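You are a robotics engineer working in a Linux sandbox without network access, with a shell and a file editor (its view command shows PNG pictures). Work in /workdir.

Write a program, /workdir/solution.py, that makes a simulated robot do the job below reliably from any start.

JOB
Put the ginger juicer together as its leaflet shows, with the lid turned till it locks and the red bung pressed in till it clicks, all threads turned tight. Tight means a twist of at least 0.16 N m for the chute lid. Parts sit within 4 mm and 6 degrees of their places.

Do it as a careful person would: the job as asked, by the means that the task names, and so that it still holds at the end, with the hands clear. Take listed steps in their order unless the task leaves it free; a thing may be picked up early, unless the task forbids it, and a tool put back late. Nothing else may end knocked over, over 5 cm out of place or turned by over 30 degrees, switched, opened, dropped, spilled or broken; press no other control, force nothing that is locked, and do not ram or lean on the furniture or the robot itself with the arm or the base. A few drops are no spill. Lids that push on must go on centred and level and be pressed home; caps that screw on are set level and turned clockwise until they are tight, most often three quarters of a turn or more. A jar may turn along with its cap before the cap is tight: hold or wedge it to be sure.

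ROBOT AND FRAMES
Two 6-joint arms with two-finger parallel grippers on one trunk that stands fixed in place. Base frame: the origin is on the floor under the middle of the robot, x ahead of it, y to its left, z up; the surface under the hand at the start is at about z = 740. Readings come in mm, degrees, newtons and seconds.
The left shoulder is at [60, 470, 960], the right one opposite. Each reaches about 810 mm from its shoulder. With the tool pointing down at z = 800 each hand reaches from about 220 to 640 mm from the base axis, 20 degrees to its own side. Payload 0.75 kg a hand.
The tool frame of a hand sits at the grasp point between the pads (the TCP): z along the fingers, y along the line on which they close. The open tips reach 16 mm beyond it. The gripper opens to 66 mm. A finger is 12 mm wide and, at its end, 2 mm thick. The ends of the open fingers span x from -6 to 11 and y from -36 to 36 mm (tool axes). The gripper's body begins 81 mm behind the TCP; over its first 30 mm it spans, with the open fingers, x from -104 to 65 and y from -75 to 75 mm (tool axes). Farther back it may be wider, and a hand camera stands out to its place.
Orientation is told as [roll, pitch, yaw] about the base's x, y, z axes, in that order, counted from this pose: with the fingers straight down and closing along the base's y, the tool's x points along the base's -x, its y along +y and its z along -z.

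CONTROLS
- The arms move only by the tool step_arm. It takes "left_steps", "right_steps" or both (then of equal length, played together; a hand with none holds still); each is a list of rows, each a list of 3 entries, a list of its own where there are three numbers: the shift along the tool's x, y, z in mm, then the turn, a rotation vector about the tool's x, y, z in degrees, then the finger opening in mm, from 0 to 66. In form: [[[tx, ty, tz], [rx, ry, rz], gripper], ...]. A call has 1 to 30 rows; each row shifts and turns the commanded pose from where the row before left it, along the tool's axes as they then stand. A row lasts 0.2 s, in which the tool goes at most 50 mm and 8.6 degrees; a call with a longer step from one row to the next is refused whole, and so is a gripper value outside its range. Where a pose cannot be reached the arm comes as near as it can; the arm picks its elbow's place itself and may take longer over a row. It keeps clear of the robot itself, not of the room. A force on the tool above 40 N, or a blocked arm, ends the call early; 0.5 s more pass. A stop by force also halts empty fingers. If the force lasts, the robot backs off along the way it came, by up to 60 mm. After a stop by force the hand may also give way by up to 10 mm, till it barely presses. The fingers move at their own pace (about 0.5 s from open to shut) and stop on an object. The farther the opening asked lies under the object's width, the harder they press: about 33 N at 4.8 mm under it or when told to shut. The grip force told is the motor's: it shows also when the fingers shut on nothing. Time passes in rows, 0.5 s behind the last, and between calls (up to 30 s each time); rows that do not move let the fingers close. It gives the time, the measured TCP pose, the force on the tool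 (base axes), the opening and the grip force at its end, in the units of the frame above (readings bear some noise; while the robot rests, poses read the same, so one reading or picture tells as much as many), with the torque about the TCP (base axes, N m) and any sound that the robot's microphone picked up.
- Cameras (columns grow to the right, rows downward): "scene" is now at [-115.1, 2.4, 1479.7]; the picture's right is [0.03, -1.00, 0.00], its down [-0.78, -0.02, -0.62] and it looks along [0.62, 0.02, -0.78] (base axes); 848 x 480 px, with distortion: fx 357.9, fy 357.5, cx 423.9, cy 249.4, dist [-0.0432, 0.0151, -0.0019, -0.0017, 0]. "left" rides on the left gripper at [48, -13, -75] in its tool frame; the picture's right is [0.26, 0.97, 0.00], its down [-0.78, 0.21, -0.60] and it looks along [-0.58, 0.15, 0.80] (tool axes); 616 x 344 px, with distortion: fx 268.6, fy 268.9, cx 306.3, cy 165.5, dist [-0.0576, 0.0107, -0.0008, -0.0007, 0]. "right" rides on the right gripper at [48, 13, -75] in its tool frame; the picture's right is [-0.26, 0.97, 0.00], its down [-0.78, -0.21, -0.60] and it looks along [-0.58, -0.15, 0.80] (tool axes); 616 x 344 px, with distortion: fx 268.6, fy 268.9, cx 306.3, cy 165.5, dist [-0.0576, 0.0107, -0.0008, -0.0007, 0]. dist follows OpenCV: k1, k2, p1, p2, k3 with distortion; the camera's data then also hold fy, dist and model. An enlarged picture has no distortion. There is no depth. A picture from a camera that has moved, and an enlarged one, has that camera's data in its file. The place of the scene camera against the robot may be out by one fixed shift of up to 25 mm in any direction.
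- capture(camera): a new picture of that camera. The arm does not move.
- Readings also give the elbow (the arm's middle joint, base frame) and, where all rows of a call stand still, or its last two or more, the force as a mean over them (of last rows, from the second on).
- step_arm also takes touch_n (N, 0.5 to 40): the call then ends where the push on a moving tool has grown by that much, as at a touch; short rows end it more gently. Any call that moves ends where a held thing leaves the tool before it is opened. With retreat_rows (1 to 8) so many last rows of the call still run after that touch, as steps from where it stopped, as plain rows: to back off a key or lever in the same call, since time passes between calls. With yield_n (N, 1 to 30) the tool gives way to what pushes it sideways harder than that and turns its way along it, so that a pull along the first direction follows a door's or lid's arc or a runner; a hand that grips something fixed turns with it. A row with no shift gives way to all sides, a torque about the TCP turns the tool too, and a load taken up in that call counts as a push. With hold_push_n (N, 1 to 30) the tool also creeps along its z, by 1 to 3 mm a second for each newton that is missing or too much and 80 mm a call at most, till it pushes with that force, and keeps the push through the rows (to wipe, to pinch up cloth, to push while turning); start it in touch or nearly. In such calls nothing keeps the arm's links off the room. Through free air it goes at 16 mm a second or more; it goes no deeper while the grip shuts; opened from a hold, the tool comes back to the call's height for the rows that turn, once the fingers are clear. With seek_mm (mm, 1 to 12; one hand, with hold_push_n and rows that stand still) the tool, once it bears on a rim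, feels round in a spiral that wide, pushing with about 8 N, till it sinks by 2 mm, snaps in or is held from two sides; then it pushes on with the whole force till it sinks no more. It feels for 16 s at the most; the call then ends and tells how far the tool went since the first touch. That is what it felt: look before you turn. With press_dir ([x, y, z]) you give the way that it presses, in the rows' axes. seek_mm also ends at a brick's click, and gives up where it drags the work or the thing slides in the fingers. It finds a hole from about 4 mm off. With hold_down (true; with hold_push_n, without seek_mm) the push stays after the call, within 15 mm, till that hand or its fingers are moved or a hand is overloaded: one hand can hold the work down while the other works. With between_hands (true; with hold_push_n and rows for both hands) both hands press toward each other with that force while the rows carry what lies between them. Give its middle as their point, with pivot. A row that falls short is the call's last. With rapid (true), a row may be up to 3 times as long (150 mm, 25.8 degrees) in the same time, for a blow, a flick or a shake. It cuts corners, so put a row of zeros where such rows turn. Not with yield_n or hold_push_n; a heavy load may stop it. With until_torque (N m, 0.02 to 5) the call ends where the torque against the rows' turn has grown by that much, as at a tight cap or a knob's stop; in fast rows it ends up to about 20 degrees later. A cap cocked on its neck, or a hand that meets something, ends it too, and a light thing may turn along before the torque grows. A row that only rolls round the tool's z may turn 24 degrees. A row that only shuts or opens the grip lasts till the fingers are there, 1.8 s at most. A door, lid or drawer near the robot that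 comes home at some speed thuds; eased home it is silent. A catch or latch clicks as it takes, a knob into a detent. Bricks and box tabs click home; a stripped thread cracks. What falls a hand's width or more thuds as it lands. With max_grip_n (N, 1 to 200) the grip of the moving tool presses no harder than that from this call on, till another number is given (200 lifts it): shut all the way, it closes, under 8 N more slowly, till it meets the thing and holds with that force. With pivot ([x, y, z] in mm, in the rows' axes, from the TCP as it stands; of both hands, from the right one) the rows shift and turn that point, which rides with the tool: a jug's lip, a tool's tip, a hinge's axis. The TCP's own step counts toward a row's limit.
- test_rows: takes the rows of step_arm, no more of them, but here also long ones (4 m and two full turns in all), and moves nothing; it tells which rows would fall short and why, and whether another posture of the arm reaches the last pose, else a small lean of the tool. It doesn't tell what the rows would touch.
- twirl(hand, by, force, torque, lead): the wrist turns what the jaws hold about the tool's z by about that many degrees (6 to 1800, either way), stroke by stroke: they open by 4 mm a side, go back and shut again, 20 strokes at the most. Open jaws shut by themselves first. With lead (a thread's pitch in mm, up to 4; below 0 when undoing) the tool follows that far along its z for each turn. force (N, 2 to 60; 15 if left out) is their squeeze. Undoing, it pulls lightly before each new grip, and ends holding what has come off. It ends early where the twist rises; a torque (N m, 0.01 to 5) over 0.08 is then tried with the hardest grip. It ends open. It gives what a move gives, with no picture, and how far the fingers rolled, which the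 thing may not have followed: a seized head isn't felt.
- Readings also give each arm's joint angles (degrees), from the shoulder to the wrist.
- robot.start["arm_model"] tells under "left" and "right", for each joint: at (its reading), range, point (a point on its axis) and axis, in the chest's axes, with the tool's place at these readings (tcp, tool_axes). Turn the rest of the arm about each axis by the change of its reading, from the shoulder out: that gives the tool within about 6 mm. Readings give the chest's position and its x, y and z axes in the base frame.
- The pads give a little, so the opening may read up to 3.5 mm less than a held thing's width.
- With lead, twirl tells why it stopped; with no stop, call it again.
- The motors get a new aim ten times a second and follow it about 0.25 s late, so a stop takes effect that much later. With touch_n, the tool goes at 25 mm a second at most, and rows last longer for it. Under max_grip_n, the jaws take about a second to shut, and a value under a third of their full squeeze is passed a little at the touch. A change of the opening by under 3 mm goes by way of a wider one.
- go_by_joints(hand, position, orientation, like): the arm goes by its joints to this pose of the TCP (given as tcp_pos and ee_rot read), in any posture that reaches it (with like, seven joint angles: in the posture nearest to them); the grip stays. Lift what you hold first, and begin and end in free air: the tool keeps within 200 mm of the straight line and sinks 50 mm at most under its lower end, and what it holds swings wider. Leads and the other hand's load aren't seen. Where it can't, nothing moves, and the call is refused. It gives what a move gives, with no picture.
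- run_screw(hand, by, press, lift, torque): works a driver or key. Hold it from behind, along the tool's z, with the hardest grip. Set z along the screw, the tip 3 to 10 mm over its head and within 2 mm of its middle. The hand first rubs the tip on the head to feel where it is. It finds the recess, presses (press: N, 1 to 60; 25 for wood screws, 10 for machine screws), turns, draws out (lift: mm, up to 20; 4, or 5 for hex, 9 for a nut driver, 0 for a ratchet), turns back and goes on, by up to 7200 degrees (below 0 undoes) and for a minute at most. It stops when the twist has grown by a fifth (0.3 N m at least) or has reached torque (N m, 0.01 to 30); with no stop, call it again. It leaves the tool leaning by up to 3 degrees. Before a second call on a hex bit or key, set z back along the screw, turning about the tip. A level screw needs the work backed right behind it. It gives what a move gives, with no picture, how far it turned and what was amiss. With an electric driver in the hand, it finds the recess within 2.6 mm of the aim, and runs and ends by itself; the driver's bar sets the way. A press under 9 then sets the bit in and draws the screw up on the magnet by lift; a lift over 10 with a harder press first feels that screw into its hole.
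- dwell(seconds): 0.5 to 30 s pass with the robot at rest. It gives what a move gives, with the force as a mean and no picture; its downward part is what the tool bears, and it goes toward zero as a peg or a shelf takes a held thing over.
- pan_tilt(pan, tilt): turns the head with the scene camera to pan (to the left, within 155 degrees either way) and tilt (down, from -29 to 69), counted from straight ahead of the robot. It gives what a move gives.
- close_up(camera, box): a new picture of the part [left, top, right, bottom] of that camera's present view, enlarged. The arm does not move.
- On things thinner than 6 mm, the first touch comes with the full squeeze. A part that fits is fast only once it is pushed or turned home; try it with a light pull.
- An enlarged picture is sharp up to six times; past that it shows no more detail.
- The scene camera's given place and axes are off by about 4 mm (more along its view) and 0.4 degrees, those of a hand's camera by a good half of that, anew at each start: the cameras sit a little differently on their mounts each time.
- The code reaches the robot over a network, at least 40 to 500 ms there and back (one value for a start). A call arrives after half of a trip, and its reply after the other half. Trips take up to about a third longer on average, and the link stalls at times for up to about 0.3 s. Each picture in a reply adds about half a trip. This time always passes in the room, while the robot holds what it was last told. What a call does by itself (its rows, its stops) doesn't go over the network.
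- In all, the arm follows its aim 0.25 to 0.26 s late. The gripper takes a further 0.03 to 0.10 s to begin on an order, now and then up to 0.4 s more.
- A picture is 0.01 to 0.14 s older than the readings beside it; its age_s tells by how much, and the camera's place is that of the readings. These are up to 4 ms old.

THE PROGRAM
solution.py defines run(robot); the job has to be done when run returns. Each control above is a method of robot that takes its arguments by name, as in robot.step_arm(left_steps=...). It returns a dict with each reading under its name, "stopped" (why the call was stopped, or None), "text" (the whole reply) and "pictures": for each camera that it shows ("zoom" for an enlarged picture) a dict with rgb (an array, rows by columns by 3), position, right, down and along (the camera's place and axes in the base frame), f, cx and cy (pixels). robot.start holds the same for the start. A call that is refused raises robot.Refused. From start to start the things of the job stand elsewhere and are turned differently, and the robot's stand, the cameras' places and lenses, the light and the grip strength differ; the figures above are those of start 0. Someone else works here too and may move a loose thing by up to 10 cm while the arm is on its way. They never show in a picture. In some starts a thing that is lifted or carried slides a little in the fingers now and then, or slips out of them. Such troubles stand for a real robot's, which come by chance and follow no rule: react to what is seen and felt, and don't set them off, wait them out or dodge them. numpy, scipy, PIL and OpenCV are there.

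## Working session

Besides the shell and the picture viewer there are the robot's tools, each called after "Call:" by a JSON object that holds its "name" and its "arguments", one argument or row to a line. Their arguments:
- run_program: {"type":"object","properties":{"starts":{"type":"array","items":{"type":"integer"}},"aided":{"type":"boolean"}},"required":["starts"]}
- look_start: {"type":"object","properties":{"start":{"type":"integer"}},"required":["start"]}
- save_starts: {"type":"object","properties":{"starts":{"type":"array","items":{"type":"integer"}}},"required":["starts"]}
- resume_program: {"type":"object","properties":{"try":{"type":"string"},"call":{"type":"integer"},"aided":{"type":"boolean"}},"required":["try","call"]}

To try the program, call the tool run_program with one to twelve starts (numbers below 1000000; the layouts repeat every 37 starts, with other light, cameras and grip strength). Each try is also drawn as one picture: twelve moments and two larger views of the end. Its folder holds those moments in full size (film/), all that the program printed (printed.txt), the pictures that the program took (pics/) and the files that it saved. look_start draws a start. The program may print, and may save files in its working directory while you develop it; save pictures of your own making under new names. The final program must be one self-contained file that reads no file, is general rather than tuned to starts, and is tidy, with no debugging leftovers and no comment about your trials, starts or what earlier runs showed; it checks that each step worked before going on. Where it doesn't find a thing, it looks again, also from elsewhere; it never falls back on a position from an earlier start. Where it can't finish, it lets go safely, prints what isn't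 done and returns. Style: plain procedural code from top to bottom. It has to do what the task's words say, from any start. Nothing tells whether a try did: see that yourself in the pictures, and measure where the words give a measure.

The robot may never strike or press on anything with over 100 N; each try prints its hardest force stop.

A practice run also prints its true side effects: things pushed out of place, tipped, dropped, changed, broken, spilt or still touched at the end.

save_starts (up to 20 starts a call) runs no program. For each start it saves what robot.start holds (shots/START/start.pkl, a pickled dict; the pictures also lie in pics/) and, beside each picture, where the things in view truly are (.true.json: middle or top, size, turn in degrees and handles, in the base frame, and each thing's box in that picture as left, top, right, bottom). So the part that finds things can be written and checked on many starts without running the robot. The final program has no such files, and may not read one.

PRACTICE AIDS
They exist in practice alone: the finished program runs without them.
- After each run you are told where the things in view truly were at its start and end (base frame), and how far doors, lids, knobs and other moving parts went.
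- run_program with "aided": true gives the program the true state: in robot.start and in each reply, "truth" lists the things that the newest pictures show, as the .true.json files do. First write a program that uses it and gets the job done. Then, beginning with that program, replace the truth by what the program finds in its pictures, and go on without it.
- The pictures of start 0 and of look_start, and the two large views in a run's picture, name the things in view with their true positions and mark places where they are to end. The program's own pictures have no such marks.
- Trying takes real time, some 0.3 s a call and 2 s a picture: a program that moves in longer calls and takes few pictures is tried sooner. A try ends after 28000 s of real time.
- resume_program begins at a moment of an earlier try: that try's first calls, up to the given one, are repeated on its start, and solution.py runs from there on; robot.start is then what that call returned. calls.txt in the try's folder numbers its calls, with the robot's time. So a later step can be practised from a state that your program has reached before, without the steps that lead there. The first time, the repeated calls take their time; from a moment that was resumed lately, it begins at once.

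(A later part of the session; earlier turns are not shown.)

```bash
cd /workdir; ls; wc -l src/*.py; ls dev; ls runs | tail -12; cat dev/driver.py; cat dev/load.py; tail -5 /tmp/mem.txt
```

```text
dev
pics
runs
shots
solution.py
src
start0
   235 src/10_geometry.py
   122 src/20_shapes.py
   184 src/30_fitting.py
    60 src/40_arm.py
   185 src/50_motion.py
   134 src/55_routes.py
   131 src/60_looking.py
   266 src/65_survey.py
   124 src/68_finding.py
   159 src/70_planning.py
   223 src/80_handling.py
   156 src/85_fastening.py
    80 src/90_main.py
  2059 total
__pycache__
calib1.pkl
calib1.py
calib2.py
calib3.py
colour_stats.py
devlib.py
driver.py
err_model.py
finger_fit.py
gbj.py
hand_data.py
hand_fit.pkl
hand_fit.py
harness.py
jl.py
load.py
looks.py
margins.py
par.json
plan_all.py
plan_fast.py
plan_lid.py
plan_pinch.py
pr.sh
pshapes.py
res.sh
servo1.py
servo2.py
servo3.py
shape_fit.py
show_raw.py
show_vs.py
showlog.py
st.py
test_survey.py
tools.py
truthjob.py
028_start0
028_start2
028_start7
029_start2
030_start2
031_start2
032_start0
032_start10
032_start22
032_start3
032_start30
032_start7
exec(open('/workdir/dev/harness.py').read())
dev_run=run
def run(robot): dev_run(robot)
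import glob as _g
for _f in sorted(_g.glob('/workdir/src/*.py'))+['/workdir/dev/tools.py']:
    exec(compile(open(_f).read(),_f,'exec'),globals())
19:35:48 463 3
19:36:18 461 3
19:36:48 458 3
19:37:18 369 2
19:37:48 378 1
```

```bash
cd /workdir; cat src/10_geometry.py src/20_shapes.py src/30_fitting.py
```

```text
import collections
import contextlib
import functools
import itertools

import cv2
import numpy as np
from scipy.ndimage import maximum_filter
from scipy.spatial import ConvexHull, cKDTree
from scipy.spatial.transform import Rotation

UP = np.array([0.0, 0.0, 1.0])


# ---------------------------------------------------------------- poses

def unit(v):
    v = np.asarray(v, float)
    return v / np.maximum(np.linalg.norm(v, axis=-1, keepdims=True), 1e-12)


def turn(vector_deg):
    return cv2.Rodrigues(np.radians(np.asarray(vector_deg, float)))[0]


def turn_of(R):
    return Rotation.from_matrix(R).as_rotvec(degrees=True)


def frame(p=(0, 0, 0), R=None):
    T = np.eye(4)
    T[:3, 3] = p
    if R is not None:
        T[:3, :3] = R
    return T


def inverse(T):
    return frame(-T[:3, :3].T @ T[:3, 3], T[:3, :3].T)


def apply(T, points):
    return np.asarray(points, float) @ T[:3, :3].T + T[:3, 3]


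def twist(six, pivot):
    """The motion that shifts by six[:3] (mm) and turns by six[3:] (degrees) about the pivot."""
    R = turn(six[3:])
    return frame(pivot + six[:3] - R @ pivot, R)


def between(A, B, share):
    return frame(A[:3, 3] + share * (B[:3, 3] - A[:3, 3]), turn(share * turn_of(B[:3, :3] @ A[:3, :3].T)) @ A[:3, :3])


def angle_between(a, b):
    return float(np.degrees(np.arccos(np.clip(unit(a) @ unit(b), -1, 1))))


def swing(a, b):
    """The shortest rotation that takes direction a to direction b."""
    axis = np.cross(a, b)
    if np.linalg.norm(axis) < 1e-9:
        axis = np.cross(a, [0.8, 0.6, 0.0])
    return turn(unit(axis) * angle_between(a, b))


def heading(degrees):
    return np.array([np.cos(np.radians(degrees)), np.sin(np.radians(degrees)), 0.0])


def bearing(v):
    return float(np.degrees(np.arctan2(v[1], v[0])))


def wrap(degrees):
    return (degrees + 180.0) % 360.0 - 180.0


# ---------------------------------------------------------------- solids

def lathe(profile, colour, at=(0, 0), drawn=True):
    """A solid of revolution. The profile (radius, height) runs up the outside and down the inside."""
    a = np.array(profile, float)
    b = np.roll(a, -1, axis=0)
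    normal = unit(np.c_[b[:, 1] - a[:, 1], a[:, 0] - b[:, 0]])
    before = np.roll(normal, 1, axis=0)
    centre = np.array([at[0], at[1], 0.0])
    edges = [np.zeros((0, 10))]
    for (r, z), n0, n1 in zip(a, before, normal):
        if drawn and r > 0 and n0 @ n1 < 0.9:
            phi = np.linspace(0, 2 * np.pi, int(24 + 1.2 * r), endpoint=False)
            out = np.c_[np.cos(phi), np.sin(phi), 0 * phi]
            n = unit(n0 + n1)
            edges.append(np.c_[centre + r * out + z * UP, np.cross(UP, out), n[0] * out + n[1] * UP, np.ones_like(phi)])
    used = a[:, 0] + b[:, 0] > 0
    return dict(a=a[used], b=b[used], normal=normal[used], centre=centre, colour=colour, drawn=drawn,
                edges=np.vstack(edges), profile=a)


def block(corners, colour, drawn=True, pitch=4.0):
    """The convex solid around some points."""
    corners = np.array(corners, float)
    hull = ConvexHull(corners)
    edges = [np.zeros((0, 10))]
    for i, (face, others) in enumerate(zip(hull.simplices, hull.neighbors)):
        for k, j in enumerate(others):
            n0, n1 = hull.equations[i, :3], hull.equations[j, :3]
            if drawn and j > i and n0 @ n1 < 0.85:
                p, q = corners[np.delete(face, k)]
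                count = int(np.clip(np.linalg.norm(q - p) / pitch, 1, 40))
                s = (np.arange(count)[:, None] + 0.5) / count
                edges.append(np.c_[p + s * (q - p), np.tile(np.r_[unit(q - p), unit(n0 + n1), 1.0], (count, 1))])
    planes = np.unique(hull.equations.round(6), axis=0)
    return dict(planes=planes, corners=corners[hull.vertices], colour=colour, drawn=drawn, edges=np.vstack(edges))


def box(x, y, z, colour, **options):
    return block([(a, b, c) for a in x for b in y for c in z], colour, **options)


def slab(half_x, half_y, radius, z, colour, **options):
    """A plate with rounded corners."""
    outline = [(sx * (half_x - radius + radius * np.cos(a)), sy * (half_y - radius + radius * np.sin(a)))
               for sx in (-1, 1) for sy in (-1, 1) for a in np.radians(np.arange(0, 91, 22.5))]
    return block([(x, y, h) for x, y in outline for h in z], colour, **options)


def skin_of(solid, pitch=5.0):
    """Points all over a solid's surface, with their normals."""
    out = []
    if 'planes' in solid:
        hull = ConvexHull(solid['corners'])
        for face, plane in zip(hull.simplices, hull.equations):
            p, q, r = solid['corners'][face]
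            n = int(np.clip(max(np.linalg.norm(q - p), np.linalg.norm(r - p), np.linalg.norm(r - q)) / pitch, 1, 30))
            out += [np.r_[p + (q - p) * i / n + (r - p) * j / n, plane[:3]] for i in range(n + 1) for j in range(n + 1 - i)]
        out = np.array(out)
        return out[np.unique(np.round(out[:, :3] / (0.7 * pitch)), axis=0, return_index=True)[1]]
    for a, b, n in zip(solid['a'], solid['b'], solid['normal']):
        count = int(np.ceil(np.linalg.norm(b - a) / pitch))
        for r, z in a + (b - a) * (np.arange(count)[:, None] + 0.5) / count:
            phi = np.linspace(0, 2 * np.pi, int(4 + 2 * np.pi * r / pitch), endpoint=False)
            radial = np.c_[np.cos(phi), np.sin(phi), 0 * phi]
            out.append(np.c_[solid['centre'] + r * radial + z * UP, n[0] * radial + n[1] * UP])
    return np.vstack(out)


def shape(*solids, pitch=5.0, cord=None):
    """A rigid thing made of solids and perhaps a round cord (path, radius), with creases, surface points and bounding ball."""
    solids = [dict(s, skin=skin_of(s, pitch)) for s in solids]
    skin = np.vstack([s['skin'] for s in solids])
    middle = (skin[:, :3].min(0) + skin[:, :3].max(0)) / 2
    return dict(solids=solids, edges=np.vstack([s['edges'] for s in solids]), skin=skin, middle=middle, cord=cord,
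                colours=np.concatenate([[s['colour']] * len(s['skin']) for s in solids]),
                reach=np.linalg.norm(skin[:, :3] - middle, axis=1).max() + 3)


def hides(form, points, eye):
    """Which points (in the shape's frame) the shape hides from the eye."""
    hidden = np.zeros(len(points), bool)
    ray = eye - points
    s = np.clip(((form['middle'] - points) * ray).sum(1) / (ray * ray).sum(1), 0, 1)
    near = np.flatnonzero(np.linalg.norm(points + s[:, None] * ray - form['middle'], axis=1) < form['reach'])
    for solid in form['solids']:
        if solid['colour'] == 'clear' or not len(near):
            continue
        o, d = points[near], ray[near]
        if 'planes' in solid:
            height = o @ solid['planes'][:, :3].T + solid['planes'][:, 3]
            rate = d @ solid['planes'][:, :3].T + 1e-9
            t = -height / rate
            hit = np.maximum(np.where(rate < 0, t, 0).max(1), 0) < np.minimum(np.where(rate > 0, t, 1).min(1), 1)
        else:
            o = o - solid['centre']
            z0 = solid['a'][:, 1]
            rise = solid['b'][:, 1] - z0
            rise = np.where(np.abs(rise) < 0.01, 0.01, rise)
            slope = (solid['b'][:, 0] - solid['a'][:, 0]) / rise
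            r, dr = solid['a'][:, 0] + slope * (o[:, 2:] - z0), slope * d[:, 2:]
            A = (d[:, :2] ** 2).sum(1)[:, None] - dr * dr + 1e-9
            B = (o[:, :2] * d[:, :2]).sum(1)[:, None] - r * dr
            disc = B * B - A * ((o[:, :2] ** 2).sum(1)[:, None] - r * r)
            root = np.sqrt(np.maximum(disc, 0))
            hit = np.zeros(len(near), bool)
            for t in ((-B - root) / A, (-B + root) / A):
                along = (o[:, 2:] + t * d[:, 2:] - z0) / rise
                hit |= ((disc > 0) & (t > 0) & (t < 1) & (along >= 0) & (along <= 1)).any(1)
        hidden[near[hit]] = True
        near = near[~hit]
    return hidden


def outline_of(form, eye):
    """Creases and contour lines seen from the eye: rows of point, tangent, outward normal, weight."""
    rows = [form['edges']]
    if form['cord']:
        path, radius = form['cord']
        along = unit(np.gradient(path, axis=0))
        out = unit(np.cross(along, path - eye))
        rows += [np.c_[path + s * radius * out, along, s * out, np.ones(len(path))] for s in (-1, 1)]
    for solid in form['solids']:
        if 'planes' in solid or not solid['drawn']:
            continue
        e = eye - solid['centre']
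        away, towards = max(np.hypot(e[0], e[1]), 1e-6), np.arctan2(e[1], e[0])
        for a, b, n in zip(solid['a'], solid['b'], solid['normal']):
            count = int(np.linalg.norm(b - a) / 3.0)
            c = (a[0] - n[1] / n[0] * (e[2] - a[1])) / away if n[0] > 0.1 else 9
            if count and abs(c) < 0.98:
                rz = a + (b - a) * (np.arange(count)[:, None] + 0.5) / count
                for phi in (towards + np.arccos(c), towards - np.arccos(c)):
                    out = np.array([np.cos(phi), np.sin(phi), 0.0])
                    same = np.r_[n[0] * UP - n[1] * out, n[0] * out + n[1] * UP, 1.0]
                    rows.append(np.c_[solid['centre'] + rz[:, :1] * out + rz[:, 1:] * UP, np.tile(same, (count, 1))])
    return np.vstack(rows)


def gap_to(form, points):
    """Distance of points (in the shape's frame) from the shape; negative inside."""
    gap = np.full(len(points), 1e3)
    for solid in form['solids']:
        if 'planes' in solid:
            own = (points @ solid['planes'][:, :3].T + solid['planes'][:, 3]).max(1)
        else:
            q = points - solid['centre']
            r, z = np.hypot(q[:, 0], q[:, 1])[:, None], q[:, 2:]
            (r0, z0), (dr, dz) = solid['a'].T, (solid['b'] - solid['a']).T
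            s = np.clip(((r - r0) * dr + (z - z0) * dz) / (dr * dr + dz * dz), 0, 1)
            own = np.hypot(r - r0 - s * dr, z - z0 - s * dz).min(1)
            crossed = ((z0 > z) != (z0 + dz > z)) & (r < r0 + dr * (z - z0) / np.where(dz == 0, 1, dz))
            own = np.where(crossed.sum(1) % 2, -own, own)
        gap = np.minimum(gap, own)
    return gap



# ---------------------------------------------------------------- the juicer, the board and the hands (mm)

TABLE_Z, BOARD_Z = 740.0, 752.0
DECK_X, DECK_Z = 192.0, 843.0
BOARD_HALF = np.array([379.7, 167.3])
RING_X = 99.1
HOLDER_DEPTH = 6.0


def cup_shape(colour):
    return shape(lathe([(0, 0), (27.1, 0), (28.4, 1.3), (28.4, 72), (25.4, 72), (25.4, 3), (0, 3)], colour))


def base_shape():
    solids = [slab(135.8, 59.8, 33.2, (0, 9.4), 'dark'),
              lathe([(0, 9.4), (58.2, 9.4), (58.2, 81.9), (51.9, 99.5), (0, 99.5)], 'white'),
              lathe([(45.6, 99.8), (51.2, 99.8), (51.2, 109), (47.6, 109), (45.6, 106)], 'steel'),
              lathe([(0, 100), (5.4, 100), (5.4, 121), (2.7, 125), (0, 125)], 'steel'),
              box((-13.2, 13.2), (53.3, 64.9), (60, 94.3), 'fork')]
    for s in (-1, 1):
        solids.append(lathe([(29.6, 9.4), (34.1, 9.4), (34.1, 17), (30.9, 17), (29.6, 14.7)], 'dark', at=(s * RING_X, 0)))
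        solids.append(block([(s * x, y, z) for y in (53.3, 64.9)
                             for x, z in ((6, 94.3), (13.9, 94.3), (13.9, 127.8), (9.7, 127.8), (6, 121))], 'fork'))
    return shape(*solids)


def auger_shape():
    s = np.linspace(0, 1, 80)
    radius = 22.2 - 4.0 * s
    thread = np.c_[radius * np.cos(4 * np.pi * s), radius * np.sin(4 * np.pi * s), 7.0 + 29.4 * s]
    return shape(lathe([(0, 0), (22.3, 0), (16, 40), (0, 40)], 'brown'),
                 lathe([(0, 40), (8, 40), (8, 53.9), (6.7, 55.2), (0, 55.2)], 'steel'), cord=(thread, 3.9))


def leaflet_shape():
    def leaning(solid, middle, colour, **options):
        return block((solid['corners'][:, ::-1] + middle) @ turn([0, -30, 0]), colour, **options)
    return shape(leaning(box((-149, 149), (-209, 209), (0, 2), 'white'), (0, 0, 149), 'white'),
                 leaning(slab(32.5, 73.3, 18, (-1, 0), 'dark'), (0, -120, 44), 'dark'),
                 leaning(slab(12, 32, 8, (-1, 0), 'dark'), (0, 40, 32), 'dark', drawn=False), pitch=14)


SHAPES = {
    'board': shape(slab(*BOARD_HALF, 8.4, (0, 12), 'wood'), pitch=40),
    'leaflet': leaflet_shape(),
    'base': base_shape(),
    'holder': shape(lathe([(7, 0), (15.9, 0), (15.9, 13.9), (7, 13.9)], 'wood'), pitch=3.5),
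    'juice cup': cup_shape('green'),
    'pulp cup': cup_shape('dark'),
    'sieve': shape(lathe([(0, 0), (21.5, 0), (23.5, 2), (23.5, 14), (29.1, 14), (29.1, 24.1), (24.9, 24.1), (20.8, 14.2),
                          (18.9, 4.1), (0, 4.1)], 'grey'), pitch=4),
    'bowl': shape(lathe([(8.8, 0), (42.7, 0), (44.6, 1.9), (44.6, 61.4), (40.9, 61.4), (40.9, 5.2), (8.8, 5.2)], 'clear'),
                  box((-91.3, -43), (-11.7, 11.7), (13, 25.3), 'green'),
                  lathe([(6.1, 25.3), (10.4, 25.3), (10.4, 33.8), (6.1, 33.8)], 'green', at=(-77.3, 0)),
                  box((43, 89.2), (-14.6, 14.6), (14, 31.8), 'dark'),
                  box((-4.6, 4.6), (43, 63.6), (12.6, 35.8), 'dark')),
    'bung': shape(lathe([(0, 0), (4, 0), (5.5, 1.5), (5.5, 8), (10.4, 8), (10.4, 20.3), (9.2, 22.2), (0, 22.2)], 'red'), pitch=3),
    'cage': shape(lathe([(35, 40), (39.7, 40), (39.7, 49.9), (36.1, 49.9), (35, 48.3)], 'orange'),
                  lathe([(35, 0), (37, 0), (39.7, 2.8), (39.7, 6.8), (35, 6.8)], 'orange'), pitch=4),
    'strainer': shape(lathe([(30.4, 44.7), (33.7, 44.7), (33.7, 55.6), (31.3, 55.6), (30.4, 54)], 'dark'),
                      lathe([(30.4, 8.6), (33.7, 8.6), (33.7, 44.7), (30.4, 44.7)], 'mesh', drawn=False),
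                      lathe([(29, 0), (31.3, 0), (32.2, 3), (32.2, 8.6), (27, 8.6)], 'dark')),
    'auger': auger_shape(),
    'lid': shape(lathe([(45.5, 0), (49.1, 0), (49.1, 12.7), (48, 14.6), (24.3, 14.6), (24.3, 53.3), (21, 53.3), (19.8, 51.7),
                        (19.8, 10.6), (45.5, 10.6)], 'dark')),
    'hopper': shape(lathe([(15.7, 0), (17.4, 0), (18.8, 1.4), (18.8, 14), (23, 14), (29.5, 19.9), (29.5, 32), (25.85, 32),
                           (25.85, 20.2), (15.7, 18.4)], 'white'), pitch=4),
    'pusher': shape(lathe([(0, 0), (12.5, 0), (14.2, 1.7), (14.2, 43.9), (20.9, 43.9), (20.9, 48.9), (11, 48.9), (12.5, 73),
                           (11.7, 76), (10.1, 78), (0, 78)], 'green'), pitch=4),
}


def part(seat, entry, into, grips, fall=0.0, sinks=0.0):
    """Where a part is set on the base, how far above that it starts to engage, what takes it, how it can be held
    (radius and height of the pads' middle, thickness there, and 1 from the top or -1 from the bottom),
    how far it may slide home by itself, and how much lower it ends when it is fastened."""
    return dict(seat=np.array(seat, float), entry=entry, into=into, grips=grips, fall=fall, sinks=sinks)


CUP_GRIPS = [(0, 58, 56.8, 1), (26.9, 67, 3.0, 1), (0, 24, 56.8, -1)]
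PARTS = {
    'juice cup': part((-RING_X, 0, 9.4), 8, 'base', CUP_GRIPS),
    'pulp cup': part((RING_X, 0, 9.4), 8, 'base', CUP_GRIPS),
    'sieve': part((-RING_X, 0, 67.4), 14, 'juice cup', [(0, 20.5, 58.2, 1), (27, 20.5, 4.2, 1), (0, 6, 47.0, -1)], fall=2),
    'bowl': part((0, 0, 100), 25, 'base', [(42.7, 54.5, 3.7, 1)]),
    'bung': part((-77.3, 0, 132.1), 2, 'bowl', [(0, 17, 20.8, 1), (0, 13, 20.8, -1)], sinks=6.3),
    'cage': part((0, 0, 105.2), 56, 'bowl', [(37.4, 45, 4.7, 1), (37.4, 4, 4.7, -1)], fall=19),
    'strainer': part((0, 0, 105.2), 56, 'cage', [(32, 50.5, 3.3, 1), (30, 4.5, 4.5, -1)], fall=12),
    'auger': part((0, 0, 105.2), 56, 'strainer', [(0, 49, 16.0, 1), (0, 12, 46.0, -1)], fall=4),
    'lid': part((0, 0, 156), 6, 'bowl', [(0, 40, 48.6, 1), (47.3, 5, 3.6, -1)], sinks=3.0),
    'hopper': part((0, 0, 189), 17, 'lid', [(0, 27, 59.0, 1), (27.7, 27.5, 3.7, 1), (0, 7, 37.6, -1)]),
    'pusher': part((0, 0, 165), 56, 'hopper', [(0, 65, 24.0, 1), (0, 24, 28.4, -1)], fall=2),
}

WIDEST = 66.0
PAD = np.array([3.9, 0.0, 12.0])


def finger_solids(side, spare):
    """The end and the root of a finger whose tip touches y = 0, thickened by some spare."""
    def level(z, x0, x1, y0, y1):
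        return [(x, side * y, z) for x in (x0 - spare, x1 + spare) for y in (y0 - spare, y1 + spare)]
    waist = level(-25, -15.2, 17.2, 3.7, 19.1)
    end = block(level(16 + spare, -1, 8.8, -0.1, 1.8) + waist, 'dark', drawn=not spare, pitch=1.5)
    edges = end['edges']
    end['edges'] = edges[(edges[:, 2] > -24) & ((edges[:, 6] < 0.3) | (side * edges[:, 7] > -0.3))]
    root = block(waist + level(-46, -26, 27, 5.6, 26.5) + level(-54, -27, 28.5, 6.5, 27) + level(-72, -19, 19, 7, 27),
                 'dark', drawn=False)
    return end, root


FINGER_ENDS = {side: shape(finger_solids(side, 0)[0], pitch=4.5) for side in (-1, 1)}
FINGER_ROOTS = {side: shape(finger_solids(side, 0)[1], pitch=14) for side in (-1, 1)}
FINGER_SCREENS = {side: shape(*finger_solids(side, 1.2), pitch=14) for side in (-1, 1)}
PALM = shape(box((-20, 20), (-76, 76), (-100, -69), 'dark', drawn=False),
             box((19, 65), (-24, 24), (-111, -65), 'dark', drawn=False),
             block([(x, y, z) for y in (-25, 25) for x, z in ((-19, -81), (-104, -88), (-112, -100), (-100, -145), (-19, -135))],
                   'dark', drawn=False),
             box((-40, 30), (-32, 32), (-215, -100), 'dark', drawn=False), pitch=16)
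LIMB = shape(lathe([(0, -20), (36, -20), (36, 320), (0, 320)], 'dark', drawn=False), pitch=25)

# ---------------------------------------------------------------- fitting models to pictures

PIXEL_CENTRE = 0.5
DIRECTIONS = 6


def view_of(picture):
    R = np.column_stack([picture['right'], picture['down'], picture['along']]).astype(float)
    u, _, vt = np.linalg.svd(R)
    return dict(T=frame(picture['position'], u @ vt), image=np.asarray(picture['rgb'], np.float32)[..., :3],
                f=np.array([picture['f'], picture.get('fy', picture['f'])]), c=np.array([picture['cx'], picture['cy']]),
                dist=np.array(picture.get('dist', np.zeros(5)), float), screens=[])


def project(view, points):
    """Pixels and depths of points in the room."""
    p = (np.atleast_2d(points) - view['T'][:3, 3]) @ view['T'][:3, :3]
    x, y = np.clip(p[:, :2] / np.maximum(p[:, 2:], 1.0), -2, 2).T
    if view['dist'].any():
        k1, k2, p1, p2, k3 = view['dist']
        r2 = x * x + y * y
        grow = 1 + r2 * (k1 + r2 * (k2 + r2 * k3))
        x, y = x * grow + 2 * p1 * x * y + p2 * (r2 + 2 * x * x), y * grow + p1 * (r2 + 2 * y * y) + 2 * p2 * x * y
    return np.column_stack([x, y]) * view['f'] + (view['c'] - PIXEL_CENTRE), p[:, 2]


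def in_picture(view, pixels, depth, margin=3):
    h, w = view['image'].shape[:2]
    return (depth > 25) & (pixels > margin).all(1) & (pixels[:, 0] < w - 1 - margin) & (pixels[:, 1] < h - 1 - margin)


def unhidden(view, points, bodies):
    free = np.ones(len(points), bool)
    for body in bodies:
        back = inverse(body['T'])
        free[free] = ~hides(body['shape'], apply(back, points[free]), apply(back, view['T'][:3, 3]))
    return free


def edges_in(view, body, others=(), most=5000):
    """The visible edge points of a body: places in the room, pixels, and normals in the picture."""
    T = body['T']
    rows = outline_of(body['shape'], apply(inverse(T), view['T'][:3, 3]))
    rows = rows[::1 + len(rows) // most]
    points = apply(T, rows[:, :3])
    pixels, depth = project(view, points)
    keep = in_picture(view, pixels, depth)
    lifted = apply(T, rows[keep, :3] + 0.25 * rows[keep, 6:9])
    keep[keep] = unhidden(view, lifted, [body] + [b for b in others if b is not body] + view['screens'])
    points, pixels = points[keep], pixels[keep]
    along = unit(project(view, points + 0.1 * rows[keep, 3:6] @ T[:3, :3].T)[0] - pixels)
    return points, pixels, np.c_[-along[:, 1], along[:, 0]]


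def edge_profiles(view, pixels, normals, span):
    """How strongly the picture changes across each edge point, from -span to span pixels along its normal."""
    steps = np.arange(-span - 1, span + 2, dtype=np.float32)
    line = pixels[:, None] + steps[None, :, None] * normals[:, None]
    side = np.c_[normals[:, 1], -normals[:, 0]][:, None]
    colour = sum(cv2.remap(view['image'], (line + k * side).astype(np.float32), None, cv2.INTER_LINEAR,
                           borderMode=cv2.BORDER_REPLICATE) for k in (-2, -1, 0, 1, 2)) / 5
    level = (colour[:, 2:] + colour[:, :-2]).mean(2) / 2
    return np.linalg.norm(colour[:, 2:] - colour[:, :-2], axis=2) / np.sqrt(0.4 + level / 200)


def edge_peaks(profiles, span, count=6):
    """The best few edges on each profile: offsets in pixels and strengths from 0 to 1."""
    left, mid, right = profiles[:, :-2], profiles[:, 1:-1], profiles[:, 2:]
    power = np.maximum(mid - 4.0, 0)
    strength = np.where((mid > left) & (mid >= right), power / (power + 14.0), 0)
    offset = np.arange(-span + 1, span) + 0.5 * (left - right) / np.minimum(left - 2 * mid + right, -1e-6)
    best = np.argsort(-strength, axis=1)[:, :count]
    strength = np.take_along_axis(strength, best, 1)
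    return np.where(strength > 0, np.take_along_axis(offset, best, 1), 1e3), strength


def freedom(members, pivot, mm, degrees, axes=None):
    """Bodies and views that may be off together, by about so many mm along and degrees about three axes."""
    axes = np.eye(3) if axes is None else axes
    root = np.zeros((6, 6))
    root[:3, :3], root[3:, 3:] = axes * np.broadcast_to(mm, 3), axes * np.broadcast_to(degrees, 3)
    return dict(members=list(members), pivot=np.array(pivot, float), root=root)


def gather(views, bodies, others, freedoms, spread, widest):
    """Edge evidence for all bodies in all views, and how each edge point moves with the unknowns."""
    found = []
    for view in views:
        for body in bodies:
            signs = [any(m is body for m in f['members']) - any(m is view for m in f['members']) for f in freedoms]
            if not any(signs):
                continue
            points, pixels, normals = edges_in(view, body, list(bodies) + list(others))
            if len(points) < 4:
                continue
            pull = np.column_stack([((project(view, points + 0.1 * e)[0] - pixels) * normals).sum(1) * 10 for e in np.eye(3)])
            J = np.hstack([s * np.c_[pull, np.radians(np.cross(points - f['pivot'], pull))] @ f['root']
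                           for s, f in zip(signs, freedoms)])
            span = int(np.clip(2.5 * np.linalg.norm(J @ spread, axis=1).max() + 4, 5, widest))
            offset, strength = edge_peaks(edge_profiles(view, pixels, normals, span), span)
            found.append((J, offset, strength))
    return [np.concatenate(column) for column in zip(*found)] if found else None


def climb(J, offset, strength, start, steps, widths, trust):
    """Slide many guesses onto the edges at once; gives them, their scores and the information of the first."""
    J32, offset, strength = J.astype(np.float32), offset.astype(np.float32), strength.astype(np.float32)
    for width in widths:
        width = np.float32(width) * np.ones((len(J), 1), np.float32) if np.isscalar(width) else width[:, None].astype(np.float32)
        miss = offset - (steps.astype(np.float32) @ J32.T)[:, :, None]
        weight = strength * np.exp(np.maximum(-0.5 * (miss / width) ** 2, -30))
        total = weight.sum(2)
        share = trust / (total + 0.15) / width[:, 0] ** 2
        information = (J32.T * (share * total)[:, None]) @ J32 + np.eye(J.shape[1])
        force = (share * (weight * miss).sum(2)) @ J - (start + steps)
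        steps = steps + np.linalg.solve(information, force[:, :, None])[:, :, 0]
    score = trust * np.log(total / 0.15 + 1).sum(1) - 0.5 * ((start + steps) ** 2).sum(1)
    return steps, score, information


def fit(views, bodies, freedoms, others=(), guesses=24, rounds=3):
    """Move the members of the freedoms till the bodies' edges lie on the pictures' edges.

    Gives, for each body, the share of its visible edge points that found an edge and their number;
    each freedom is left with its shift and with the uncertainty that remains.
    """
    size = 6 * len(freedoms)
    members = {id(m): (m, m['T'].copy()) for f in freedoms for m in f['members']}
    state, spread = np.zeros(size), np.eye(size)
    random = np.random.default_rng(0)
    for k in range(rounds):
        evidence = gather(views, bodies, others, freedoms, spread, 45)
        if evidence is None:
            break
        J, offset, strength = evidence
        thin = slice(None, None, 1 + len(J) // 450 if k < rounds - 1 else 1)
        J, offset, strength = J[thin], offset[thin], strength[thin]
        sway = np.linalg.norm(J @ spread, axis=1)
        count = guesses if k == 0 else guesses // 3 if k < rounds - 1 else 1
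        steps = random.normal(size=(max(count, 1), size)) @ spread.T
        steps[0] = 0
        widths = [np.maximum(sway * s, 1.0) for s in (0.5, 0.5, 0.35, 0.25, 0.18, 0.12, 0.08)] + [1.0, 1.0, 0.8, 0.8]
        steps, score, information = climb(J, offset, strength, state, steps, widths, min(0.6, 120 / len(J)))
        state = state + steps[score.argmax()]
        remaining = np.linalg.inv(information[score.argmax()])
        spread = np.linalg.cholesky(9 * remaining / (k + 1) + np.eye(size) * 0.04 / (k + 1) ** 3)
        for m, T in members.values():
            m['T'] = T
        for i, f in reversed(list(enumerate(freedoms))):
            own = slice(6 * i, 6 * i + 6)
            f['shift'], f['doubt'] = f['root'] @ state[own], f['root'] @ remaining[own, own] @ f['root'].T
            for m in f['members']:
                m['T'] = twist(f['shift'], f['pivot']) @ m['T']
    for f in freedoms:
        f.setdefault('shift', np.zeros(6))
        f.setdefault('doubt', f['root'] @ f['root'].T)
    return support(views, bodies, others)


def direction_of(normals):
    return np.round(np.arctan2(normals[:, 1], normals[:, 0]) / np.pi * DIRECTIONS).astype(int) % DIRECTIONS


def balanced(kinds):
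    """Weights that add up to one and give a rare kind more say than its numbers would."""
    weights = np.bincount(kinds)[kinds] ** -0.6
    return weights / max(weights.sum(), 1e-9)


def support(views, bodies, others=()):
    """For each body: the share of its visible edge points that lie on an edge of the picture, and their number."""
    shares = []
    for body in bodies:
        met, kinds = [np.zeros(0, bool)], [np.zeros(0, int)]
        for v, view in enumerate(views):
            _, pixels, normals = edges_in(view, body, list(bodies) + list(others))
            if len(pixels):
                offset, strength = edge_peaks(edge_profiles(view, pixels, normals, 5), 5)
                met.append(((np.abs(offset) < 1.1) & (strength > 0.15)).any(1))
                kinds.append(direction_of(normals) + DIRECTIONS * v)
        met = np.concatenate(met)
        shares.append((float(met @ balanced(np.concatenate(kinds))), len(met)))
    return shares
```

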